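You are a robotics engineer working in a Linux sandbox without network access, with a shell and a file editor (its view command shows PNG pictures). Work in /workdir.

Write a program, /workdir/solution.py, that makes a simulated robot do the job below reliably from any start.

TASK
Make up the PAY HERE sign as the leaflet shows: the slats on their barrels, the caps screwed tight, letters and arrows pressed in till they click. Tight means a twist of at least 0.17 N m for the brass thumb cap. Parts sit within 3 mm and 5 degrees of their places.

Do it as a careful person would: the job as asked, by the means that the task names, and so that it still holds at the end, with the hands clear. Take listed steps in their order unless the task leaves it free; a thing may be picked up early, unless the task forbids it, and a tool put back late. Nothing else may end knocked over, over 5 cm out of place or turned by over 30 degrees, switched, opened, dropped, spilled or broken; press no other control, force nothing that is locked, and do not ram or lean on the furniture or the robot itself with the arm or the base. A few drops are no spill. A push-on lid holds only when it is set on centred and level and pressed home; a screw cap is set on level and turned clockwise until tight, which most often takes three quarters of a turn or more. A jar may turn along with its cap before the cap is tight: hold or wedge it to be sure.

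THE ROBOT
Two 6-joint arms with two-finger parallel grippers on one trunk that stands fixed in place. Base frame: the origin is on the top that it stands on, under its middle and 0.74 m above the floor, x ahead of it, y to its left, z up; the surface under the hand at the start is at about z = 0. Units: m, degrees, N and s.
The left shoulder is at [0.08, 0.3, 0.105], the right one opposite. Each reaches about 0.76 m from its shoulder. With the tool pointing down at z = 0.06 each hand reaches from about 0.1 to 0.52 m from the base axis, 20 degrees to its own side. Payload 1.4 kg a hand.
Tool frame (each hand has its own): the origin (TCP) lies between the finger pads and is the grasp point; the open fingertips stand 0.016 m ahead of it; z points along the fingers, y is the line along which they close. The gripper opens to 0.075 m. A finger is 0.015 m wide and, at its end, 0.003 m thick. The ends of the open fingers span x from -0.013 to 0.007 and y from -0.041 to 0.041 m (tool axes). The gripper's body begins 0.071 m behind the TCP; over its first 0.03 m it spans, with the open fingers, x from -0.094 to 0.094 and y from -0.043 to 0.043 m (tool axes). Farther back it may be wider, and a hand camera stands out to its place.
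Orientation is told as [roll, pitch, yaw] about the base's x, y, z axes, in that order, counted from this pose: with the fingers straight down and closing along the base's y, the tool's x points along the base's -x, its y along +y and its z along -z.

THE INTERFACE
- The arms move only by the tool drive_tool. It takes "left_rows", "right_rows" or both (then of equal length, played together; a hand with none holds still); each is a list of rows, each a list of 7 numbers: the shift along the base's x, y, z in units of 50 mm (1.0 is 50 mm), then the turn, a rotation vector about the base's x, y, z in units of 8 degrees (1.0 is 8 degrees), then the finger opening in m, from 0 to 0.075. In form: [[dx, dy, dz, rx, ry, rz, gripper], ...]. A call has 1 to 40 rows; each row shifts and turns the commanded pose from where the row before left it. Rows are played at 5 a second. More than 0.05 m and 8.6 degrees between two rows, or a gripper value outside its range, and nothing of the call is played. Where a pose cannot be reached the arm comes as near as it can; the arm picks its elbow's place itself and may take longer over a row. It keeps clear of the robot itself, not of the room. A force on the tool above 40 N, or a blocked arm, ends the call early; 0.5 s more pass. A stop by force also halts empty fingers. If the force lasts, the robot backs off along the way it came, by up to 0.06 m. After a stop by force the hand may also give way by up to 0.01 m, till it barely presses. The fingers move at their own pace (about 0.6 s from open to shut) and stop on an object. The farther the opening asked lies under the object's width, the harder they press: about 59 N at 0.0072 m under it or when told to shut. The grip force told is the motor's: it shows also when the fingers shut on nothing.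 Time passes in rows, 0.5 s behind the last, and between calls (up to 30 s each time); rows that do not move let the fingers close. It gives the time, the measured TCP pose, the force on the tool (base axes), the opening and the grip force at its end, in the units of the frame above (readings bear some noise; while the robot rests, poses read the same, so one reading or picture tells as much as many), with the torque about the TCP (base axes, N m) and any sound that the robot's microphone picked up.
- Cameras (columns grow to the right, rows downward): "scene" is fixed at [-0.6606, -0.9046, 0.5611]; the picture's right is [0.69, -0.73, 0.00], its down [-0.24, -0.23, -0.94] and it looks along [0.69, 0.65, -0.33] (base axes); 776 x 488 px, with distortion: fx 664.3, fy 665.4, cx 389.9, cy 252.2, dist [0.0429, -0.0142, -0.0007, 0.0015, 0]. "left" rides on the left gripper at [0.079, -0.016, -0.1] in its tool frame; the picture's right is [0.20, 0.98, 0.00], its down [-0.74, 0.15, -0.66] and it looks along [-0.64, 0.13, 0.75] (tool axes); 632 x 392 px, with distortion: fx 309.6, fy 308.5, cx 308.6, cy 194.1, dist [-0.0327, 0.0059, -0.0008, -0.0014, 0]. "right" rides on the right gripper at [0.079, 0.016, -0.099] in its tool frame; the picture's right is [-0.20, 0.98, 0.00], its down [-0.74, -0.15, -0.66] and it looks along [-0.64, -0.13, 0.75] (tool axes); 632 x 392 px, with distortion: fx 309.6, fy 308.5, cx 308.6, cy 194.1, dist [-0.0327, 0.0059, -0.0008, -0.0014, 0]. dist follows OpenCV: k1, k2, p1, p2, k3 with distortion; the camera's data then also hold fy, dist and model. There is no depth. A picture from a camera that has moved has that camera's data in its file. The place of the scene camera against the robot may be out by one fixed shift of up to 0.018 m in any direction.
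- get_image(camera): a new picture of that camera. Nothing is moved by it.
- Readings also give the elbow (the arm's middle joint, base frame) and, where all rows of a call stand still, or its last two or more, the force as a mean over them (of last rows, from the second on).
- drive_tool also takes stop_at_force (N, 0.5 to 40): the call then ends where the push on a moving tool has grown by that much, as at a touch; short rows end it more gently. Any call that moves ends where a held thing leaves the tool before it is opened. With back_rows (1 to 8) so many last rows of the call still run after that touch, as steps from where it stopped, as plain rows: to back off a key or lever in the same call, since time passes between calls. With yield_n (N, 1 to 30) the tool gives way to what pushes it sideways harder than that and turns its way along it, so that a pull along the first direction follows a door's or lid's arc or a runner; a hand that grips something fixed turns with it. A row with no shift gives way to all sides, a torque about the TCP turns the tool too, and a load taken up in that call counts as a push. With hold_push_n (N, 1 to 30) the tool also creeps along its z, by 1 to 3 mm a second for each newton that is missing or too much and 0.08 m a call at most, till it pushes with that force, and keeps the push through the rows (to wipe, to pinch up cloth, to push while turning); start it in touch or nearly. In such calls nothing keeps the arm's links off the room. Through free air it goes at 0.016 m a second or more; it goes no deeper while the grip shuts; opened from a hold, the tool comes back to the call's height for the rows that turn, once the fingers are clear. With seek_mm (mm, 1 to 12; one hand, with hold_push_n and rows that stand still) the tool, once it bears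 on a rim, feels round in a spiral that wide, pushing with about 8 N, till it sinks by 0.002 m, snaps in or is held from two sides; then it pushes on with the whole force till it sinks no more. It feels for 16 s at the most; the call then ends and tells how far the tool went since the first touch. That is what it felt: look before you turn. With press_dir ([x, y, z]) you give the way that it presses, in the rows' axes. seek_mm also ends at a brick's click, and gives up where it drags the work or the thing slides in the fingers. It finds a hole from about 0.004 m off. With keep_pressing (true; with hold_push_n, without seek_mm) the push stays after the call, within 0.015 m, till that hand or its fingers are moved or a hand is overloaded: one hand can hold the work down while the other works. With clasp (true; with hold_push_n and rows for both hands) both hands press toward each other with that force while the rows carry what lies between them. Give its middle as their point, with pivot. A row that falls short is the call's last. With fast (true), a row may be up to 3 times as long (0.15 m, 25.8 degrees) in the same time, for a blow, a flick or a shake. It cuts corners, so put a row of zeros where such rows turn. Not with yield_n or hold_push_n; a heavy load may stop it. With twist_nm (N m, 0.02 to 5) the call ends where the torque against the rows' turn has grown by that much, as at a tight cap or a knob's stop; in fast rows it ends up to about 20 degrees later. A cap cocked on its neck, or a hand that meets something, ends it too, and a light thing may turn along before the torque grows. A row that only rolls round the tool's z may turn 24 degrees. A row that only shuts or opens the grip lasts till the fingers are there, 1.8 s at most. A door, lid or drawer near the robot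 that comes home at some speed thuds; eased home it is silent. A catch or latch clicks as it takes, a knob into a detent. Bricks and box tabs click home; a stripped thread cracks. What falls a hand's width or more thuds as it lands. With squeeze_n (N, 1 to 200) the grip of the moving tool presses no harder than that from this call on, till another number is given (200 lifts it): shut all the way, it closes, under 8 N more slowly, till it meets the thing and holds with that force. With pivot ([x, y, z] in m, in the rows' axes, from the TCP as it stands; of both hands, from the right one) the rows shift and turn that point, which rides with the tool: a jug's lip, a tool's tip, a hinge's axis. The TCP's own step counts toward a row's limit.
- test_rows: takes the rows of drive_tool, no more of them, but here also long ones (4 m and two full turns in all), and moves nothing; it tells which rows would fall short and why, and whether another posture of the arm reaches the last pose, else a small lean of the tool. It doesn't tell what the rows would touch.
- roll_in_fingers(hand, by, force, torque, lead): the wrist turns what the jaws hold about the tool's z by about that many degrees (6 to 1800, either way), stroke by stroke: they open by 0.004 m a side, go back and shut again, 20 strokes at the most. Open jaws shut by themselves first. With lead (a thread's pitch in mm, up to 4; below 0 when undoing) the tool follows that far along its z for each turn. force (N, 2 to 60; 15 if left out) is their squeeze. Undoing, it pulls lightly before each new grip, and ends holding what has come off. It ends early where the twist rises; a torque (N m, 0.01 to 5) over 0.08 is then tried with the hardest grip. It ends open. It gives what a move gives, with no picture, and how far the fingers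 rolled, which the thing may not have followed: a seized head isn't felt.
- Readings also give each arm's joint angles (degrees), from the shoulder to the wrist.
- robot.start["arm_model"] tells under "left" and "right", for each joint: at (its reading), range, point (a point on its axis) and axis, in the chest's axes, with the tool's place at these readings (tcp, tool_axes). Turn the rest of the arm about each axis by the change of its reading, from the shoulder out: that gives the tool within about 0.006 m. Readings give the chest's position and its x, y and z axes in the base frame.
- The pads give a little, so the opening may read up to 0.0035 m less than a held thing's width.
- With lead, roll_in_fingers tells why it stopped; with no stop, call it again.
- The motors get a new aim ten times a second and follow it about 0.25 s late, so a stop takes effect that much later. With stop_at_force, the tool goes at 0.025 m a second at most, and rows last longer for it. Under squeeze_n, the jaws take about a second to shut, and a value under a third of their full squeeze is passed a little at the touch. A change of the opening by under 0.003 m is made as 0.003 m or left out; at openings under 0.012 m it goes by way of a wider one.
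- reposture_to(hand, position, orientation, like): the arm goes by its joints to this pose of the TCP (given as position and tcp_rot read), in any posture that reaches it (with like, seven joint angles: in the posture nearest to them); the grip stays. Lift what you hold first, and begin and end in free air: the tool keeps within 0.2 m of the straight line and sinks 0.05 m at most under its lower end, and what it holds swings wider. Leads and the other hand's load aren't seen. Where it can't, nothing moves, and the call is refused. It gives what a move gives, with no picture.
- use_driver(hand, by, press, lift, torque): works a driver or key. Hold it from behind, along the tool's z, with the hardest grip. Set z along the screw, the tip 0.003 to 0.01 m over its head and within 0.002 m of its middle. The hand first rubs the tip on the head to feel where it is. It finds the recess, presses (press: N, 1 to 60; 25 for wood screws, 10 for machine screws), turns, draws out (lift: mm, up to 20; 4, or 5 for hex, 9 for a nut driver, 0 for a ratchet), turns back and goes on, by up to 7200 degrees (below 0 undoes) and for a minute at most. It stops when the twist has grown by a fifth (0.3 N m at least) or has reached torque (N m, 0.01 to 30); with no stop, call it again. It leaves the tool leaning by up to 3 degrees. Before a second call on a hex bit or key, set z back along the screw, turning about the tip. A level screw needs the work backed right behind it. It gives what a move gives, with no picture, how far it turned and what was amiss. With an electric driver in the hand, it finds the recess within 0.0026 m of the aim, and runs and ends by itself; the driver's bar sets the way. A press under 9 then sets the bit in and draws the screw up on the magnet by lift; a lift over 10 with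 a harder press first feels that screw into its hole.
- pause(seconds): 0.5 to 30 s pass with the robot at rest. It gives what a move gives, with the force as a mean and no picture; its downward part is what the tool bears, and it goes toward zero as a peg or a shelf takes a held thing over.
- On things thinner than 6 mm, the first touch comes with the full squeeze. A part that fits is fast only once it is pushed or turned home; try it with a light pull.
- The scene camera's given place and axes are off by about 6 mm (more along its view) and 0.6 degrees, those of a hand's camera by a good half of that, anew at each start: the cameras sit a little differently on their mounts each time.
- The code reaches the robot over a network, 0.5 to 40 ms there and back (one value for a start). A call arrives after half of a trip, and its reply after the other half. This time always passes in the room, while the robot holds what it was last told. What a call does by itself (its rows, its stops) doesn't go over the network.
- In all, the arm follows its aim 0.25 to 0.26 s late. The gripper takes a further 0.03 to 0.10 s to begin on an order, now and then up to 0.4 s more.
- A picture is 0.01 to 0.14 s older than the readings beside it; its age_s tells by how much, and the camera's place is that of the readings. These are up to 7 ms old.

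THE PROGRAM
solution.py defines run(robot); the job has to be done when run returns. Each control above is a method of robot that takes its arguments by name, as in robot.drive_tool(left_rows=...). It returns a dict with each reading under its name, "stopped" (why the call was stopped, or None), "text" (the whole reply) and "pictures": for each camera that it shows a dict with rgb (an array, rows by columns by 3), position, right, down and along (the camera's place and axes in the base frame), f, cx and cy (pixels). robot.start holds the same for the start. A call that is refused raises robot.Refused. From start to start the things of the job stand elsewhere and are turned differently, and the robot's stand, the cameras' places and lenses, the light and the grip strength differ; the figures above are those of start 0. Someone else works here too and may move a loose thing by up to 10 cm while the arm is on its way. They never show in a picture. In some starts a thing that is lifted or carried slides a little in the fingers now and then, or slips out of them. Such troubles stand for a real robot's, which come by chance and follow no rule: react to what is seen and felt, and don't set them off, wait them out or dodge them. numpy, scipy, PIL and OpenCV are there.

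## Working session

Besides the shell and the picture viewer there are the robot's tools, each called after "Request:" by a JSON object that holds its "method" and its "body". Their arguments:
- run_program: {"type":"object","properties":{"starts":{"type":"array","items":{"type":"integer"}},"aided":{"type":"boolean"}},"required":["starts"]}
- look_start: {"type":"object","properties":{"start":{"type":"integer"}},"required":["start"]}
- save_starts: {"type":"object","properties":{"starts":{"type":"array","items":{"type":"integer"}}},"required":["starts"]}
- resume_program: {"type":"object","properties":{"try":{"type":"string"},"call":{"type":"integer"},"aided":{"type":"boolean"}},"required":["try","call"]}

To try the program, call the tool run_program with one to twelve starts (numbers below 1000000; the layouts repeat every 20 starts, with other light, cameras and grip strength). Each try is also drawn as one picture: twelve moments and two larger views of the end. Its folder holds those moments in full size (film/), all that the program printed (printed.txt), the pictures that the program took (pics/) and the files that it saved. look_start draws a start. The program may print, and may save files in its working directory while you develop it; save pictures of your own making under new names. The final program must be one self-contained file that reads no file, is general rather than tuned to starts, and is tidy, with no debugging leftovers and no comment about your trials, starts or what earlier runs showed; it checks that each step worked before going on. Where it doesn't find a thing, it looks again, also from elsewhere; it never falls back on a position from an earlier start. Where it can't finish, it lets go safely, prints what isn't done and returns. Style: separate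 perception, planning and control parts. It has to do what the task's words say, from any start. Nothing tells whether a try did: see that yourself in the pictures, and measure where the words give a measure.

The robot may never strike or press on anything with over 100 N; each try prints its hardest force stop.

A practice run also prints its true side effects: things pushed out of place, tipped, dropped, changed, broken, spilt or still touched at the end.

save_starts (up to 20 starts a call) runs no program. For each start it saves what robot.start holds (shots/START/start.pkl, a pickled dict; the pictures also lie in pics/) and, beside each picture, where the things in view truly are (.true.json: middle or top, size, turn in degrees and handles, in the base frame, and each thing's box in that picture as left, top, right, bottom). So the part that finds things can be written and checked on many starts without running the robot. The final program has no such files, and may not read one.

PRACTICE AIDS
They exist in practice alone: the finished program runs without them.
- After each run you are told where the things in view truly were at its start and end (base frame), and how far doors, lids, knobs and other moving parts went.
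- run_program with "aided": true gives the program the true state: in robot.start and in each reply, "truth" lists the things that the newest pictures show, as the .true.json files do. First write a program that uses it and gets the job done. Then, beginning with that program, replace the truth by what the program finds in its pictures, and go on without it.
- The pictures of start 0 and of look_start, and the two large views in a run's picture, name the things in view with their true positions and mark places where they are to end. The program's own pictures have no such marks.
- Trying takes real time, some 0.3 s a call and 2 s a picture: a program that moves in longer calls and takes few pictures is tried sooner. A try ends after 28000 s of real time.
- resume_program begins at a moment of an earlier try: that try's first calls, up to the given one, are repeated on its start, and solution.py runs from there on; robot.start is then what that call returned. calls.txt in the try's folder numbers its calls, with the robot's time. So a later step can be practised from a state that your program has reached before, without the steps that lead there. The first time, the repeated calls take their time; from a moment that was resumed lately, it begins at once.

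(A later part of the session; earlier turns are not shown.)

```bash
cd /workdir && wc -l src/*.py && cat src/10_geometry.py src/20_parts.py
```

```text
   150 src/10_geometry.py
    89 src/20_parts.py
    79 src/30_arm.py
   348 src/40_tracking.py
   124 src/45_estimator.py
   322 src/50_finding.py
   300 src/55_world.py
   314 src/60_planning.py
   116 src/70_arms.py
   176 src/80_skills.py
   166 src/85_fitting.py
    83 src/90_job.py
  2267 total
import contextlib
import functools
import itertools
from collections import Counter
from dataclasses import dataclass, replace

import cv2
import numpy as np
from scipy.spatial import cKDTree
from scipy.spatial.transform import Rotation

# =====================================================================
# Geometry
# =====================================================================

MM = 0.001
DEG = np.pi / 180
DOWN = np.diag([-1.0, 1.0, -1.0])   # tool axes with the fingers straight down


def about(axis, angle):
    """The rotation about the x, y or z axis (0, 1 or 2), for an angle or an array of them."""
    i, j = (axis + 1) % 3, (axis + 2) % 3
    R = np.zeros(np.shape(angle) + (3, 3))
    R[..., axis, axis] = 1
    R[..., i, i] = R[..., j, j] = np.cos(angle)
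    R[..., j, i] = np.sin(angle)
    R[..., i, j] = -R[..., j, i]
    return R


rx, ry, rz = (functools.partial(about, axis) for axis in range(3))


def pose(rotation=None, position=(0, 0, 0)):
    rotation = np.eye(3) if rotation is None else rotation
    T = np.zeros(rotation.shape[:-2] + (4, 4))
    T[..., :3, :3], T[..., :3, 3], T[..., 3, 3] = rotation, position, 1
    return T


def flat(x, y, z, yaw=0.0):
    return pose(rz(yaw), (x, y, z))


def inv(T):
    return pose(T[:3, :3].T, -T[:3, :3].T @ T[:3, 3])


def apply(T, points):
    """Points carried by a pose; with an array of poses, one cloud for each."""
    shift = T[:3, 3] if T.ndim == 2 else T[..., None, :3, 3]
    return np.asarray(points) @ np.swapaxes(T[..., :3, :3], -1, -2) + shift


def moved(T, shift):
    return pose(T[..., :3, :3], T[..., :3, 3] + shift)


def raised(T, height):
    return moved(T, (0, 0, height))


def turn(vector):
    return cv2.Rodrigues(np.asarray(vector, float))[0]


def turn_vector(rotation):
    return Rotation.from_matrix(rotation).as_rotvec()


def step(v):
    """The pose change for a 6-vector of shift and rotation."""
    return pose(turn(v[3:]), v[:3])


def difference(A, B):
    """The 6-vector that leads from pose A to pose B, in A's axes."""
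    T = inv(A) @ B
    return np.r_[T[:3, 3], turn_vector(T[:3, :3])]


def blend(A, B, share):
    return A @ step(difference(A, B) * share)


def skew(v):
    return np.array([[0, -v[2], v[1]], [v[2], 0, -v[0]], [-v[1], v[0], 0]])


def adjoint(T):
    """Carries a small pose change from T's own axes to those T is given in."""
    A = np.zeros((6, 6))
    A[:3, :3] = A[3:, 3:] = T[:3, :3]
    A[:3, 3:] = skew(T[:3, 3]) @ T[:3, :3]
    return A


def norm(v):
    return np.linalg.norm(v, axis=-1)


def wrap(angle):
    return (angle + np.pi) % (2 * np.pi) - np.pi


def yaw_of(T):
    return np.arctan2(T[1, 0] - T[0, 1], T[0, 0] + T[1, 1])


def tilt_of(T):
    return np.arccos(np.clip(T[2, 2], -1, 1))


def gap(A, B):
    """The level distance between two poses."""
    return float(np.hypot(*(A[:2, 3] - B[:2, 3])))


def to_line(points, start, end):
    """The distance of points from a stretch of line."""
    way, offset = np.subtract(end, start), points - start
    share = np.clip(np.sum(offset * way, axis=-1) / np.sum(way * way, axis=-1), 0, 1)
    return norm(offset - share[..., None] * way)


def to_box(points, middle, half):
    """The distance of points from an upright box; negative inside."""
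    beyond = np.abs(points - middle) - half
    return norm(np.maximum(beyond, 0)) + np.minimum(beyond.max(axis=-1), 0)


def spread(shift, height, tilt, yaw):
    """Standard deviations of a pose, from millimetres and degrees."""
    return np.array([shift * MM, shift * MM, height * MM, tilt * DEG, tilt * DEG, yaw * DEG])


def circle(radius, count, centre=(0, 0)):
    a = np.arange(count) * 2 * np.pi / count
    return np.c_[np.cos(a), np.sin(a)] * radius + centre


def rectangle(length, width):
    return np.array([(-1, -1), (1, -1), (1, 1), (-1, 1)]) * (length / 2, width / 2)


def at_height(points, z):
    return np.c_[points, np.full(len(points), z)]


# =====================================================================
# The parts and the plan of the sign (the leaflet)
#
# Every part has its origin in the middle of its top face, with x to the
# right and y to the top of the finished sign.
# =====================================================================

PLATE_SIZE = (0.330, 0.170, 0.018)
SLAT_SIZE = (0.300, 0.056, 0.012)
STUD_X, STUD_Y, STUD_LENGTH, STUD_RADIUS = 0.136, 0.038, 0.040, 0.0038
BARREL_RADIUS, BARREL_HEIGHT, BORE_RADIUS = 0.010, 0.020, 0.0044
CAP_RADIUS, CAP_HEIGHT = 0.0125, 0.0145
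LETTER_BODY, PEG_LENGTH, PEG_HOLE_RADIUS, END_HOLE_RADIUS = 0.012, 0.008, 0.0023, 0.0043
PEGBOARD_HEIGHT, BOX_HEIGHT, LEAFLET_WIDTH, LEAFLET_LEAN = 0.012, 0.07, 0.42, 15 * DEG
LETTER_PITCH, LETTER_ROUNDING = 0.048, 0.0005
SLAT_TOP = BARREL_HEIGHT + SLAT_SIZE[2]   # above the plate
ROWS = {"oak": ("arrow", "P", "A", "Y", "arrow"), "walnut": ("H", "E", "R", "E")}
ROW_Y = {"oak": STUD_Y, "walnut": -STUD_Y}
STUDS = [(x, y) for y in (STUD_Y, -STUD_Y) for x in (-STUD_X, STUD_X)]

# Outlines in mm, anticlockwise round the material; then the two pegs.
OUTLINES = {
    "arrow": [[(0, -22), (17.1, -1.4), (6.2, -1.4), (6.2, 22), (-6.2, 22), (-6.2, -1.4), (-17.1, -1.4)]],
    "P": [[(-16, -22), (-5.6, -22), (-5.6, -5.3), (2, -5.3), (7.3, -4.4), (11.9, -1.6), (15, 3), (16, 8.4),
           (15, 13.7), (11.9, 18.3), (7.3, 21.1), (2, 22), (-16, 22)],
          [(-5.6, 3.7), (-5.6, 13), (2, 13), (5.3, 11.7), (6.6, 8.4), (5.3, 5), (2, 3.7)]],
    "A": [[(-19.2, -22), (-8.4, -22), (-6, -13.3), (6, -13.3), (8.4, -22), (19.2, -22), (5.8, 22), (-5.8, 22)],
          [(-3.5, -5.3), (0, 6.1), (3.5, -5.3)]],
    "Y": [[(-5.15, -22), (5.15, -22), (5.15, -3.1), (18.55, 22), (7.4, 22), (0, 8.9), (-7.4, 22), (-18.55, 22),
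           (-5.15, -3.1)]],
    "H": [[(-16.3, -22), (-5.9, -22), (-5.9, -4.5), (5.9, -4.5), (5.9, -22), (16.3, -22), (16.3, 22), (5.9, 22),
           (5.9, 4.5), (-5.9, 4.5), (-5.9, 22), (-16.3, 22)]],
    "E": [[(-14.4, -22), (14.4, -22), (14.4, -13), (-4, -13), (-4, -4.5), (11.4, -4.5), (11.4, 4.5), (-4, 4.5),
           (-4, 13), (14.4, 13), (14.4, 22), (-14.4, 22)]],
    "R": [[(-16.8, -22), (-6.4, -22), (-6.4, -5), (-2.6, -5), (5.4, -22), (16.8, -22), (7.7, -3.3), (11.6, -0.8),
           (14.4, 3.3), (15.4, 8.5), (14.4, 13.7), (11.3, 18.3), (6.7, 21.1), (1.4, 22), (-16.8, 22)],
          [(-6.4, 4), (-6.4, 13), (1.4, 13), (4.7, 11.7), (6, 8.5), (4.7, 5.3), (1.4, 4)]],
}
PEGS = {
    "arrow": [(0, 15), (0, -10)], "P": [(1.1, 17.5), (-10.9, -16)], "A": [(0, 14), (12, -16)],
    "Y": [(9.6, 16), (0, -16)], "H": [(-11, 15), (11, -15)], "E": [(6.8, 17.5), (-9.2, -16)],
    "R": [(-11.5, 16), (8.7, -16.4)],
}
OUTLINES = {kind: [np.array(ring) * MM for ring in rings] for kind, rings in OUTLINES.items()}
PEGS = {kind: np.array(pegs) * MM for kind, pegs in PEGS.items()}
LETTERS = tuple(OUTLINES)
BRASS = ("barrel", "cap")
SLATS = tuple(ROWS)
LEAN = {"A": 15 * DEG, "Y": 16 * DEG}   # these two tip over their pegs on a bare top
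HEIGHT = {"plate": PLATE_SIZE[2], "barrel": BARREL_HEIGHT, "cap": CAP_HEIGHT,
          **dict.fromkeys(SLATS, SLAT_SIZE[2]), **dict.fromkeys(LETTERS, LETTER_BODY + PEG_LENGTH)}
LEAD_IN = {"barrel": STUD_LENGTH, "cap": STUD_LENGTH - SLAT_TOP, **dict.fromkeys(SLATS, STUD_LENGTH - BARREL_HEIGHT),
           **dict.fromkeys(LETTERS, PEG_LENGTH)}   # from the first touch to the seat
THREAD_PITCH, THREAD_LENGTH = 0.00125, 0.005


def letter_x(slat, index):
    return (index - (len(ROWS[slat]) - 1) / 2) * LETTER_PITCH


def peg_holes(slat):
    return np.vstack([PEGS[kind] + (letter_x(slat, i), 0) for i, kind in enumerate(ROWS[slat])])


def footprint(kind):
    if kind in LETTERS:
        return OUTLINES[kind][0]
    if kind in BRASS:
        return circle(BARREL_RADIUS if kind == "barrel" else CAP_RADIUS, 16)
    return rectangle(*(PLATE_SIZE if kind == "plate" else SLAT_SIZE)[:2])


def corners(kind):
    """Points whose hull holds the part's body."""
    depth = LETTER_BODY if kind in LETTERS else HEIGHT[kind]
    return np.vstack([at_height(footprint(kind), 0), at_height(footprint(kind), -depth)])


def resting(kind, x, y, yaw, floor=0.0):
    """The pose in which a part comes to rest on a level top."""
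    T = flat(x, y, floor + HEIGHT[kind], yaw)
    if kind not in LEAN:
        return T
    high, low = at_height(PEGS[kind], -HEIGHT[kind])
    axis = (low - high) / norm(low - high)
    hinge = pose(None, high + np.cross(axis, (0, 0, 1)) * 0.002)
    return T @ hinge @ pose(turn(axis * LEAN[kind])) @ inv(hinge)
```

```bash
cd /workdir && cat src/30_arm.py src/40_tracking.py src/45_estimator.py
```

```text
# =====================================================================
# The robot's model
# =====================================================================

SIDE = {"left": 1, "right": -1}
HANDS = tuple(SIDE)
OTHER = {"left": "right", "right": "left"}
BASE = {hand: np.array([0.06, 0.3 * side, 0.105]) for hand, side in SIDE.items()}
SHOULDER_OUT, UPPER_ARM, FOREARM, WRIST_LINK, ELBOW_BEND = 0.02, 0.26403, 0.25225, 0.074, 13.76 * DEG
TOOL = pose(np.array([[0, 0, 1], [0, 1, 0], [-1, 0, 0]]), (0.1663, 0, -0.044))
JOINT_LOW = np.array([-145, -88, 12, -88, -88, -118]) * DEG
JOINT_HIGH = np.array([145, 118, 175, 88, 88, 118]) * DEG
MAX_OPENING = 0.075
FINGERTIP = 0.016
CAMERA_MOUNT = {
    hand: pose(Rotation.from_matrix(np.array([[0.2030 * s, 0.9792, 0], [-0.7387, 0.1531 * s, -0.6564],
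                                              [-0.6427, 0.1333 * s, 0.7544]]).T).as_matrix(),
               (0.079, -0.0164 * s, -0.099))
    for hand, s in SIDE.items()}

# The edges of the finger on the +y side, from its tip up, with y counted from its pad.
FINGER_OUTER = np.array([(6.5, 2.0, 15.8), (7.4, 6.45, -13.0), (7.9, 22.4, -52.6), (7.9, 23.5, -66)]) * MM
FINGER_FRONT = np.array([(5.2, -0.3, 15.1), (4.4, 0.1, -5.6), (5.1, 3.3, -62.1)]) * MM
FINGER_BACK = np.array([(-5.6, 0, 15.7), (-16.5, -0.2, 3.0), (-63.5, 2.7, -50.6)]) * MM


def joint_frames(hand, q):
    """The frames of the six joints and, last, the tool's; q may be an array of readings."""
    q = np.moveaxis(q, -1, 0)
    links = (pose(rz(q[0]), BASE[hand]), pose(ry(q[1] - np.pi / 2), (SHOULDER_OUT, 0, 0)),
             pose(ry(q[2] - ELBOW_BEND), (UPPER_ARM, 0, 0)), pose(ry(q[3] + ELBOW_BEND), (FOREARM, 0, 0)),
             pose(rz(q[4]), (WRIST_LINK, 0, 0)), pose(rx(q[5])), TOOL)
    return list(itertools.accumulate(links, np.matmul))


def forward(hand, q):
    return joint_frames(hand, q)[-1]


def inverse(hand, T):
    """The joint angles for a tool pose or an array of them; NaN beyond the arm's length."""
    flange = T @ inv(TOOL)
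    x, y, z = np.moveaxis(flange[..., :3, 3] - BASE[hand], -1, 0)
    swing = np.arctan2(y, x)
    c, s = np.cos(swing)[..., None], np.sin(swing)[..., None]
    out, across = c * flange[..., 0, :3] + s * flange[..., 1, :3], c * flange[..., 1, :3] - s * flange[..., 0, :3]
    sway = np.arcsin(np.clip(across[..., 0], -1, 1))
    pitch = np.arctan2(-flange[..., 2, 0], out[..., 0])
    roll = np.arctan2(-across[..., 2], across[..., 1])
    r, z = np.hypot(x, y) - SHOULDER_OUT - WRIST_LINK * np.cos(pitch), z + WRIST_LINK * np.sin(pitch)
    cosine = (r * r + z * z - UPPER_ARM ** 2 - FOREARM ** 2) / (2 * UPPER_ARM * FOREARM)
    elbow = np.arccos(np.where(np.abs(cosine) <= 1, cosine, np.nan))
    rise = np.arctan2(z, r) + np.arctan2(FOREARM * np.sin(elbow), UPPER_ARM + FOREARM * cosine)
    return np.stack([swing, np.pi / 2 - rise, elbow + ELBOW_BEND, pitch + rise - elbow - ELBOW_BEND, sway, roll], -1)


def body_room(hand, q, opening, load=()):
    """How much nearer the hand and the points of its load may come to the robot's own body."""
    frames = joint_frames(hand, q)
    y = opening / 2
    balls = np.array([(0, side * (y + 0.003), -0.002, 0) for side in (-1, 1)]
                     + [(-0.042, side * (y + 0.006), -0.03, 0) for side in (-1, 1)]
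                     + [(x, side * 0.046, -0.065, 0) for x in (-0.088, -0.04, 0.007) for side in (-1, 0, 1)]
                     + [(0.075, -0.018 * SIDE[hand], -0.144, 0.019), (-0.044, 0, -0.166, 0.035)]
                     + [(*point, -0.004) for point in load])
    points = np.concatenate([apply(frames[-1], balls[:, :3]), frames[3][..., None, :3, 3]], axis=-2)
    shoulder, elbow = (frame[..., None, :3, 3] for frame in frames[1:3])
    other = BASE[OTHER[hand]]
    room = [to_box(points, base * (1, 1, 0), (0.012, 0.087, 0.046)) - 0.033 for base in BASE.values()]
    room += [norm(points - shoulder - (0, 0, 0.021)) - 0.048, to_line(points, shoulder, elbow) - 0.055,
             to_line(points, other, other + (0, 0, UPPER_ARM)) - 0.063,
             to_line(points, (-0.003, 0, 0.05), (-0.217, 0, 0.55)) - 0.053, to_box(points, 0, (0.053, 0.053, 0.062))]
    return np.min(np.min(room, axis=0) - np.r_[balls[:, 3], 0.076], axis=-1)


def finger_points(points, side, opening):
    return (np.asarray(points) + (0, opening / 2, 0)) * (1, side, 1)


# =====================================================================
# Perception: pictures, and fitting a model's edges to them
# =====================================================================

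# Colour mixes that grow as an edge is crossed from the inside out; ANY takes every change.
RED_FALLS, RED_RISES, BLUE_FALLS = (-1, 0, 0), (1, 0, 0), (0, 0, -1)
REDNESS_FALLS, YELLOW_FALLS, ANY = (-0.7, 0.7, 0), (-0.5, -0.2, 0.7), (0, 0, 0)
LIGHT_RISES, LIGHT_FALLS = (0.33, 0.33, 0.33), (-0.33, -0.33, -0.33)
HIDDEN = 9.0


@dataclass
class Edges:
    """Points on a model's edges, with the edge's direction, its outside and its colour change."""
    points: np.ndarray
    along: np.ndarray
    outward: np.ndarray
    mix: np.ndarray

    def __len__(self):
        return len(self.points)

    def __getitem__(self, keep):
        return Edges(self.points[keep], self.along[keep], self.outward[keep], self.mix[keep])

    def mixed(self, mix):
        return Edges(self.points, self.along, self.outward, np.broadcast_to(mix, self.points.shape))

    def placed(self, T):
        return Edges(apply(T, self.points), self.along @ T[:3, :3].T, self.outward @ T[:3, :3].T, self.mix)

    def facing(self, eye):
        """Which points have their side face turned to the eye."""
        sight = eye - self.points
        return np.sum(sight * self.outward, axis=1) / norm(sight)

    @staticmethod
    def join(parts):
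        return Edges(*(np.vstack([getattr(p, name) for p in parts]) for name in ("points", "along", "outward", "mix")))


def line_edges(start, end, outward, spacing, mix, margin=0.0012):
    length = norm(end - start)
    margin = min(margin, length / 2)
    count = max(1, int((length - 2 * margin) / spacing + 1))
    along = (end - start) / length
    points = start + along * (margin + (np.arange(count)[:, None] + 0.5) / count * (length - 2 * margin))
    return Edges(points, *(np.tile(v, (count, 1)).astype(float) for v in (along, outward, mix)))


def ring_edges(ring, z, spacing, mix, margin=0.0012):
    ring = at_height(ring, z)
    return Edges.join([line_edges(a, b, np.cross(b - a, (0, 0, 1)) / norm(b - a), spacing, mix, margin)
                       for a, b in zip(ring, np.roll(ring, -1, axis=0))])


def circle_edges(centre, z, radius, count, mix):
    outward = at_height(circle(1.0, count), 0)
    return Edges(outward * radius + (*centre, z), np.cross((0, 0, 1), outward), outward, np.tile(mix, (count, 1)))


def cylinder_sides(centre, top, bottom, radius, eye, mix):
    sight = eye[:2] - centre
    spread_angle = np.arccos(min(1.0, radius / max(norm(sight), 1e-6)))
    sides = []
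    for sign in (-1, 1):
        outward = rz(np.arctan2(sight[1], sight[0]) + sign * spread_angle)[:, 0]
        sides.append(line_edges(outward * radius + (*centre, top), outward * radius + (*centre, bottom),
                                outward, 0.002, mix))
    return Edges.join(sides)


LETTER_EDGES = {kind: Edges.join([ring_edges(ring, 0, 0.0022, BLUE_FALLS) for ring in rings])
                for kind, rings in OUTLINES.items()}
SLAT_RIM = ring_edges(footprint("oak"), 0, 0.008, ANY, 0.003)
SLAT_HOLES = {slat: Edges.join([circle_edges(c, 0, PEG_HOLE_RADIUS, 8, RED_RISES) for c in peg_holes(slat)]
                               + [circle_edges((x, 0), 0, END_HOLE_RADIUS, 14, RED_RISES) for x in (-STUD_X, STUD_X)])
              for slat in SLATS}
PLATE_RIM = ring_edges(footprint("plate"), 0, 0.008, RED_RISES, 0.003)
TOP_MARKS = [np.array([(-5.3, 71.8), (5.3, 71.8), (0, 82.8)]) * MM + (x, 0) for x in (-0.0196, 0.0196)]
PLATE_MARKS = Edges.join([ring_edges(mark, 0, 0.002, RED_FALLS, 0.002) for mark in TOP_MARKS])


@functools.lru_cache(maxsize=None)
def letter_mask(kind):
    mask = np.zeros((120, 120), np.uint8)
    return cv2.fillPoly(mask, [np.round(ring[:, ::-1] * 2000 + 60).astype(np.int32) for ring in OUTLINES[kind]], 1)


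def rounded_edges(rim, z, inward, eye):
    """Where the rounded edge at the height z shows as an outline; inward is the way along z into the body."""
    sight = eye - rim.points - (0, 0, z)
    angle = np.arctan2(np.abs(np.sum(sight * rim.outward, axis=1)), sight[:, 2])[:, None]
    shift = (np.cos(angle) - 1) * rim.outward + (1 - np.sin(angle)) * np.array([0, 0, inward])
    return replace(rim, points=rim.points + (0, 0, z) + LETTER_ROUNDING * shift)


def outline_edges(kind, eye):
    """The edges by which a part stands out from whatever lies behind it, as in the fingers."""
    if kind not in LETTERS:
        edges = model_edges(kind, eye)
        return edges.mixed(ANY) if kind in BRASS else edges
    rim = LETTER_EDGES[kind].mixed(REDNESS_FALLS if kind == "arrow" else ANY)
    side_pixels = rim.facing(eye) * LETTER_BODY * 310 / norm(eye)
    top, foot = rounded_edges(rim, 0, -1, eye), rounded_edges(rim, -LETTER_BODY, 1, eye)
    sight = (eye - foot.points)[:, :2] / (eye[2] + LETTER_BODY)
    way = (foot.points + rim.outward * 0.0012)[:, :2] + sight * np.linspace(0.2, 1.1, 5)[:, None, None] * LETTER_BODY
    cells = np.clip(np.round(way * 2000 + 60).astype(int), 0, 119)
    free = ~letter_mask(kind)[cells[..., 0], cells[..., 1]].any(axis=0)
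    return Edges.join([top[side_pixels < 0.3], foot[free & (side_pixels > 3)]])


def model_edges(kind, eye):
    """The edges of a part that show from the point eye, given in the part's axes."""
    if kind == "arrow":
        rim = LETTER_EDGES[kind]
        facing = rim.facing(eye)
        foot = Edges(rim.points - (0, 0, LETTER_BODY), rim.along, rim.outward, rim.mix)
        return Edges.join([rim[facing < -0.02].mixed(REDNESS_FALLS), rim[facing > 0.15].mixed(RED_FALLS),
                           foot[facing > 0.15].mixed(REDNESS_FALLS)])
    if kind in LETTERS:
        return LETTER_EDGES[kind]
    if kind in BRASS:
        radius, bevel = (BARREL_RADIUS, 0) if kind == "barrel" else (CAP_RADIUS, 0.0006)
        rim = circle_edges((0, 0), -bevel, radius - bevel / 2, 36, YELLOW_FALLS)
        foot = circle_edges((0, 0), bevel / 2 - HEIGHT[kind], radius, 36, YELLOW_FALLS)
        parts = [rim[rim.facing(eye) < 0], foot[foot.facing(eye) > 0.05],
                 cylinder_sides(np.zeros(2), -bevel, -HEIGHT[kind], radius, eye, YELLOW_FALLS)]
        if kind == "barrel":
            parts += [circle_edges((0, 0), 0, BORE_RADIUS, 20, RED_RISES), rim[rim.facing(eye) > 0.15].mixed(RED_FALLS)]
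        return Edges.join(parts)
    if kind in SLATS:
        facing = SLAT_RIM.facing(eye)
        against_top = YELLOW_FALLS if kind == "oak" else ANY
        return Edges.join([SLAT_HOLES[kind], SLAT_RIM[facing < -0.01].mixed(against_top),
                           SLAT_RIM[facing > 0.45].mixed(RED_FALLS)])
    facing = PLATE_RIM.facing(eye)
    studs = [circle_edges(c, STUD_LENGTH, STUD_RADIUS - 0.0009, 12, BLUE_FALLS) for c in STUDS]
    return Edges.join([PLATE_RIM[facing < -0.01], PLATE_RIM[facing > 0.45].mixed((0, -1, 0)), PLATE_MARKS] + studs)


def finger_edges(eye, opening):
    """The outline of both fingers, in the tool's axes."""
    parts = []
    for side in (-1, 1):
        outer = finger_points(FINGER_OUTER, side, opening)
        pad_shows = (eye[1] - side * opening / 2) * side < 0
        inner = finger_points(FINGER_BACK if pad_shows else FINGER_FRONT, side, opening)
        parts += [line_edges(a, b, (0, side, 0), 0.002, LIGHT_RISES, 0.002) for a, b in zip(outer[:2], outer[1:3])]
        if opening > 0.008:
            parts += [line_edges(a, b, (0, -side, 0), 0.003, LIGHT_RISES, 0.003) for a, b in zip(inner, inner[1:])]
        tip = finger_points([(FINGER_OUTER[0] + FINGER_FRONT[0]) / 2] * 3, side, opening)
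        parts.append(Edges(tip, *(np.tile(v, (3, 1)) for v in ((0, 1.0, 0), (0, 0, 1.0), LIGHT_RISES))))
    edges = Edges.join(parts)
    return edges[edges.points[:, 2] > -0.045]


class View:
    """A hand camera's picture, with the arm's readings at that moment."""

    def __init__(self, hand, picture, opening, lag=0.0):
        self.hand, self.opening, self.lag = hand, opening, lag
        self.rgb = np.asarray(picture["rgb"], np.uint8)
        self.focal = np.array([picture["f"], picture.get("fy", picture["f"])])
        self.centre = np.array([picture["cx"], picture["cy"]])
        self.dist = np.array(picture.get("dist", np.zeros(5)), float)
        axes = Rotation.from_matrix(np.c_[picture["right"], picture["down"], picture["along"]]).as_matrix()
        self.camera = pose(axes, picture["position"])   # as read; replaced by the estimate
        self.q = inverse(hand, self.camera @ inv(CAMERA_MOUNT[hand]))
        self.mount = CAMERA_MOUNT[hand]
        self.white = np.full(3, 150.0, np.float32)   # the table's colour

    def colours(self, blur):
        """The picture with the table's colour as 1."""
        return cv2.GaussianBlur(self.rgb / self.white, (0, 0), blur)

    @functools.lru_cache(maxsize=2)
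    def slopes(self):
        smooth = self.colours(0.8) * 150
        return [cv2.Sobel(smooth, cv2.CV_32F, 1 - k, k, scale=1 / 8) for k in (0, 1)]

    @property
    def tool(self):
        return self.camera @ inv(self.mount)

    def project(self, points):
        """Pixels for points in the camera's axes; those far outside the picture stay outside."""
        depth = np.maximum(points[..., 2], 0.005)
        x, y = points[..., 0] / depth, points[..., 1] / depth
        k1, k2, p1, p2 = self.dist[:4]
        r2 = np.minimum(x * x + y * y, 3.0)
        radial = 1 + k1 * r2 + k2 * r2 * r2
        xc, yc = np.clip(x, -2, 2), np.clip(y, -2, 2)
        u = x * radial + 2 * p1 * xc * yc + p2 * (r2 + 2 * xc * xc)
        v = y * radial + p1 * (r2 + 2 * yc * yc) + 2 * p2 * xc * yc
        return np.stack([u, v], axis=-1) * self.focal + self.centre

    def pixels(self, points):
        return self.project(apply(inv(self.camera), points))

    def ground(self, pixels, z):
        """The points at the height z that lie behind these pixels."""
        K = np.array([[self.focal[0], 0, self.centre[0]], [0, self.focal[1], self.centre[1]], [0, 0, 1]])
        plane = cv2.undistortPoints(np.asarray(pixels, float).reshape(-1, 1, 2), K, self.dist)[:, 0]
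        rays = at_height(plane, 1) @ self.camera[:3, :3].T
        return self.camera[:3, 3] + rays * ((z - self.camera[2, 3]) / np.minimum(rays[:, 2], -0.05))[:, None]

    @staticmethod
    def sample(image, pixels, method=cv2.INTER_LINEAR, outside=0.0):
        """The image's values at an array of pixels."""
        grid = pixels.reshape(-1, 2).astype(np.float32)
        count = len(grid)
        grid = np.vstack([grid, np.zeros((1024 - count % 1024, 2), np.float32)]).reshape(-1, 1024, 2)
        values = cv2.remap(image, grid, None, method, borderValue=outside)
        return values.reshape(-1, *image.shape[2:])[:count].reshape(pixels.shape[:-1] + image.shape[2:])

    def shows(self, cover, inside):
        """Which of these points, given in the camera's axes, nothing hides."""
        height = inside @ self.camera[2, :3] + self.camera[2, 3]
        over = self.sample(cover, self.project(inside), cv2.INTER_NEAREST, HIDDEN)
        return (over < height + 0.002) & (inside[..., 2] > 0.02)

    def change(self, pixels, normals, mix):
        """How fast the colour mix grows along the normals."""
        slope = sum(self.sample(image, pixels) * normals[..., k:k + 1] for k, image in enumerate(self.slopes()))
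        return np.where(np.any(mix, axis=-1), np.sum(slope * mix, axis=-1), 0.5 * norm(slope))

    def blot(self, cover, inside, height, grow):
        if inside[:, 2].min() > 0.01:
            hull = cv2.convexHull(np.clip(self.project(inside), -3000, 3000).round().astype(np.int32))
            cv2.fillConvexPoly(cover, hull, height)
            cv2.polylines(cover, [hull], True, height, 2 * grow + 1)

    def cover(self, bodies=(), grow=3):
        """For each pixel, the height of what stands in front: the gripper or one of these clouds of points."""
        cover = np.full(self.rgb.shape[:2], HIDDEN, np.float32)
        cover[3:-3, 3:-3] = -1
        for body in sorted(bodies, key=lambda points: points[:, 2].max()):
            self.blot(cover, apply(inv(self.camera), body), float(body[:, 2].max()), grow)
        cover[:3] = cover[-3:] = cover[:, :3] = cover[:, -3:] = HIDDEN
        tip = np.vstack([FINGER_OUTER[:2], FINGER_FRONT[:2], FINGER_BACK[:2]])
        root = np.vstack([FINGER_OUTER[1:], FINGER_FRONT[1:], FINGER_BACK[1:]])
        half = max(0.048, self.opening / 2 + 0.026)
        rack = [(x, y, z) for x in (0.0, 0.009) for y in (-half, half) for z in (-0.060, -0.09)]
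        for piece in [finger_points(piece, side, self.opening) for piece in (tip, root) for side in (-1, 1)] + [rack]:
            self.blot(cover, apply(inv(self.mount), piece), HIDDEN, grow)
        return cover

    def trace(self, edges, X):
        """The pixels of a model's edges and their outward normals, for its pose X in the camera."""
        pixels = self.project(apply(X, edges.points))
        along = self.project(apply(X, edges.points + edges.along * 1e-4)) - pixels
        outward = self.project(apply(X, edges.points + edges.outward * 1e-4)) - pixels
        normals = along[:, ::-1] * (1, -1) / np.maximum(norm(along), 1e-9)[:, None]
        return pixels, normals * np.where(np.sum(normals * outward, axis=1) < 0, -1, 1)[:, None]


@dataclass
class Fit:
    """A model's pose in the camera; the picture alone says weight @ change + misfit = 0."""
    X: np.ndarray
    weight: np.ndarray
    misfit: np.ndarray
    found: float      # share of the visible edge points that were met
    shown: float      # share of the edge points that are visible
    count: int
    scatter: float    # pixels
    strain: float     # how much picture and prior disagree


def edge_search(view, pixels, normals, mix, reach):
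    """Offsets along the normals to the nearest clear edges, and their strengths."""
    offsets = np.arange(-reach - 0.5, reach + 0.6, 0.5)
    lines = pixels[:, None] + normals[:, None] * offsets[:, None]
    aside = normals[:, None, ::-1] * (1, -1)
    slope = sum(view.change(lines + k * aside, normals[:, None], mix[:, None]) for k in (-1, 0, 1)) / 3
    before, here, after = slope[:, :-2], slope[:, 1:-1], slope[:, 2:]
    merit = np.where((here >= before) & (here > after), np.sqrt(np.maximum(here, 0)), 0)
    best = np.argmax(merit * np.exp(-0.5 * (offsets[1:-1] / reach) ** 2), axis=1)
    rows = np.arange(len(best))
    last = len(offsets) - 1
    low, peak, high = (slope[rows, np.clip(best + k, 0, last)] for k in (-1, 1, 3))
    fine = np.clip(0.5 * (low - high) / np.minimum(low - 2 * peak + high, -1e-6), -0.5, 0.5)
    return offsets[best + 1] + fine, merit[rows, best] ** 2


def fit_edges(view, edges_from, start, sigma, cover, reaches=(6, 3, 2, 1.5), prior=None):
    """Fits a model to the picture from the pose start; prior and sigma say what is known without it."""
    X, prior = start, start if prior is None else prior
    belief = np.diag(1 / sigma) if np.ndim(sigma) == 1 else np.linalg.cholesky(np.linalg.inv(sigma)).T
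    belief = np.block([[belief, np.zeros((6, 1))], [np.zeros((1, 6)), 1 / 0.2]])
    for reach in reaches:
        edges = edges_from(inv(X)[:3, 3])
        pixels, normals = view.trace(edges, X)
        seen = view.shows(cover, apply(X, edges.points))
        if seen.sum() < 10:
            return None
        edges, pixels, normals = edges[seen], pixels[seen], normals[seen]
        offset, strength = edge_search(view, pixels, normals, edges.mix, reach)
        clear = np.clip((strength - 0.8) / 2.5, 0, 1)
        target = pixels + normals * offset[:, None]
        noise = 0.25 * np.sqrt(max(1.0, clear.sum() / 40))
        bloom = 0.0
        for width in (reach, max(0.5 * reach, 0.9), max(0.35 * reach, 0.8)):
            inside = apply(X, edges.points)
            residual = np.sum(normals * (view.project(inside) - target), axis=1) + bloom
            pull = normals * view.focal / inside[:, 2:]
            pull = np.c_[pull, -np.sum(pull * inside[:, :2], axis=1) / inside[:, 2]] @ X[:3, :3]
            w = np.sqrt(clear) * np.clip(1 - (residual / (1.5 * width)) ** 2, 0, 1) / noise
            J = np.c_[pull, np.cross(edges.points, pull), np.ones(len(w))] * w[:, None]
            off = np.r_[difference(prior, X), bloom]
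            change = -np.linalg.solve(J.T @ J + belief.T @ belief, J.T @ (residual * w) + belief.T @ belief @ off)
            X, bloom = X @ step(change[:6]), bloom + change[6]
    residual = residual + (J @ change) / np.maximum(w, 1e-9)
    rows = np.vstack([np.c_[J[:, 6], J[:, :6], residual * w], np.r_[belief[6, 6], np.zeros(6), belief[6, 6] * bloom]])
    reduced = np.linalg.qr(rows, mode="r")[1:7, 1:]
    met = (clear > 0.2) & (np.abs(residual) < 0.9)
    scatter = float(np.sqrt(np.mean(residual[met] ** 2))) if met.any() else 9.0
    strain = float(np.sum(reduced[:, 6] ** 2) + np.sum((belief[:6, :6] @ difference(prior, X)) ** 2))
    return Fit(X, reduced[:, :6], reduced[:, 6], float(met.mean()), float(seen.mean()), int(met.sum()), scatter, strain)


def best_match(view, edges_from, candidates, cover, soft=5.0):
    """The candidate pose (in the camera) whose edges meet the picture's best, and its score from 0 to 1."""
    candidates = np.asarray(candidates)
    edges = edges_from(inv(candidates[len(candidates) // 2])[:3, 3])
    edges = edges[::max(1, len(edges) // 70)]
    turns, shifts = candidates[:, :3, :3].transpose(0, 2, 1), candidates[:, None, :3, 3]
    pixels, along, outward = (view.project(p @ turns + shifts) for p in (
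        edges.points, edges.points + edges.along * 1e-4, edges.points + edges.outward * 1e-4))
    normals = (along - pixels)[..., ::-1] * (1, -1)
    normals /= np.maximum(norm(normals), 1e-9)[..., None]
    normals *= np.sign(np.sum(normals * (outward - pixels), axis=-1))[..., None]
    seen = view.shows(cover, edges.points @ turns + shifts)
    merit = np.clip(np.tanh(view.change(pixels, normals, edges.mix) / soft), -0.3, 1)
    score = np.sum(merit * seen, axis=1) / np.maximum(seen.sum(axis=1), max(8, 0.7 * seen.sum(axis=1).max()))
    return candidates[np.argmax(score)], float(score.max())


def jiggled(T, shift, pace, yaws=(0.0,)):
    """Poses on a grid round T, shifted in its own plane and turned about its own z."""
    steps = np.arange(-round(shift / pace), round(shift / pace) + 1) * pace
    turned = np.array([T @ pose(rz(yaw)) for yaw in yaws])
    poses = np.repeat(turned[None], len(steps) ** 2, axis=0)
    poses[:, :, :3, 3] += (np.array(list(itertools.product(steps, steps))) @ T[:3, :2].T)[:, None]
    return poses.reshape(-1, 4, 4)


# =====================================================================
# Perception: where the hands, the plate and the slats truly are
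#
# The readings come from the motors and are off by some degrees. A Kalman
# filter learns each arm's errors from pictures of the plate and the slats.
# =====================================================================

OFFSETS, PLAY, SAG, MOUNT, STAND, DRIFT = slice(0, 6), 6, slice(7, 10), slice(10, 16), slice(16, 22), slice(22, 28)
ARM_SPREAD = np.r_[np.array([0.6, 0.7, 0.5, 2.5, 1.5, 2.2, 0.06, 0.2, 0.1, 0.3]) * DEG, spread(1.8, 3.6, 0.35, 0.35),
                   np.array([10, 3, 2.5]) * MM, np.array([0.4, 1.0, 0.1]) * DEG, spread(0.5, 0.5, 0.15, 0.15)]
USUAL_PLAY = 0.12 * DEG
LANDMARKS = ("plate",) + SLATS


class Estimator:
    def __init__(self):
        size = len(ARM_SPREAD)
        self.errors = {hand: np.zeros(size) for hand in HANDS}
        self.poses = {}
        self.place = {hand: slice(i * size, (i + 1) * size) for i, hand in enumerate(HANDS)}
        self.place.update({name: slice(2 * size + 6 * i, 2 * size + 6 * i + 6) for i, name in enumerate(LANDMARKS)})
        self.P = np.diag(np.r_[ARM_SPREAD, ARM_SPREAD, np.zeros(6 * len(LANDMARKS))] ** 2)
        self.last_q = {}

    @staticmethod
    def _joint_errors(q, lag, errors):
        result = np.zeros(q.shape) + errors[OFFSETS]
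        result[..., 0] -= (USUAL_PLAY + errors[PLAY]) * lag
        result[..., 1:4] += errors[SAG] * (np.sin(np.cumsum(q[..., 1:4], axis=-1) - (0, ELBOW_BEND, 0)) - (0, 1, 0))
        return result

    @staticmethod
    def _stand(hand, errors):
        return pose(None, BASE[hand]) @ step(errors[STAND]) @ pose(None, -BASE[hand])

    def tool(self, hand, q, lag, errors=None):
        """The true pose of the tool at the joint readings q."""
        errors = self.errors[hand] if errors is None else errors
        return self._stand(hand, errors) @ forward(hand, q + self._joint_errors(q, lag, errors)) @ step(errors[DRIFT])

    def joints(self, hand, T, lag=0.0):
        """The joint readings at which the tool truly has the pose T, or an array of poses."""
        errors = self.errors[hand]
        q = inverse(hand, inv(self._stand(hand, errors)) @ T @ inv(step(errors[DRIFT])))
        return q - self._joint_errors(q - errors[OFFSETS], lag, errors)

    def mount(self, hand, errors=None):
        return CAMERA_MOUNT[hand] @ step((self.errors[hand] if errors is None else errors)[MOUNT])

    def camera(self, view, errors=None):
        return self.tool(view.hand, view.q, view.lag, errors) @ self.mount(view.hand, errors)

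    def refresh(self, view):
        view.camera, view.mount = self.camera(view), self.mount(view.hand)

    def admit(self, view):
        """Takes up a new picture: what the model leaves unexplained fades with the way gone."""
        way = norm(view.q - self.last_q.get(view.hand, view.q))
        self.last_q[view.hand] = view.q
        kept = 0.85 * np.exp(-way / (25 * DEG))
        drift = np.arange(len(self.P))[self.place[view.hand]][DRIFT]
        self.errors[view.hand][DRIFT] *= kept
        self.P[drift] *= kept
        self.P[:, drift] *= kept
        self.P[drift, drift] += (1 - kept ** 2) * ARM_SPREAD[DRIFT] ** 2
        self.refresh(view)

    def put(self, name, T, sigma):
        """Sets a landmark anew."""
        self.poses[name] = T
        self.P[self.place[name]] = self.P[:, self.place[name]] = 0
        self.loosen([name], sigma)

    def loosen(self, names, sigma):
        """Allows for these landmarks having moved, all as one."""
        share = np.zeros((len(self.P), 6))
        for name in names:
            share[self.place[name]] = adjoint(inv(self.poses[name]) @ self.poses[names[0]]) * sigma
        self.P += share @ share.T

    def _predict(self, view, name):
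        """A landmark's pose in the camera (the fingers', for name None) and its derivative by the state."""
        H = np.zeros((6, len(self.P)))
        arm = H[:, self.place[view.hand]]
        if name is None:
            X = inv(self.mount(view.hand))
            arm[:, MOUNT] = -adjoint(inv(X))
            return X, H
        camera = self.camera(view)
        X = inv(camera) @ self.poses[name]
        for k, nudge in enumerate(np.eye(len(ARM_SPREAD)) * 1e-6):
            D = inv(camera) @ self.camera(view, self.errors[view.hand] + nudge)
            arm[:, k] = np.array([*D[:3, 3], D[2, 1], D[0, 2], D[1, 0]]) / 1e-6
        H = -adjoint(inv(X)) @ H
        H[:, self.place[name]] = np.eye(6)
        return X, H

    def expect(self, view, name):
        """The expected pose in the camera, with its covariance."""
        X, H = self._predict(view, name)
        return X, H @ self.P @ H.T + np.eye(6) * 1e-10

    def surprise(self, view, name, fit):
        X, covariance = self.expect(view, name)
        miss = fit.weight @ difference(fit.X, X) + fit.misfit
        return float(miss @ np.linalg.solve(fit.weight @ covariance @ fit.weight.T + np.eye(6), miss))

    def observe(self, view, name, fit):
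        taken = np.zeros(len(self.P))
        for _ in range(2):
            X, H = self._predict(view, name)
            H = fit.weight @ H
            gain = self.P @ H.T @ np.linalg.inv(H @ self.P @ H.T + np.eye(6))
            change = gain @ (H @ taken - fit.weight @ difference(fit.X, X) - fit.misfit) - taken
            taken += change
            for hand in HANDS:
                self.errors[hand] += change[self.place[hand]]
            for mark in self.poses:
                self.poses[mark] = self.poses[mark] @ step(change[self.place[mark]])
        rest = np.eye(len(self.P)) - gain @ H
        self.P = rest @ self.P @ rest.T + gain @ gain.T
        self.refresh(view)
```

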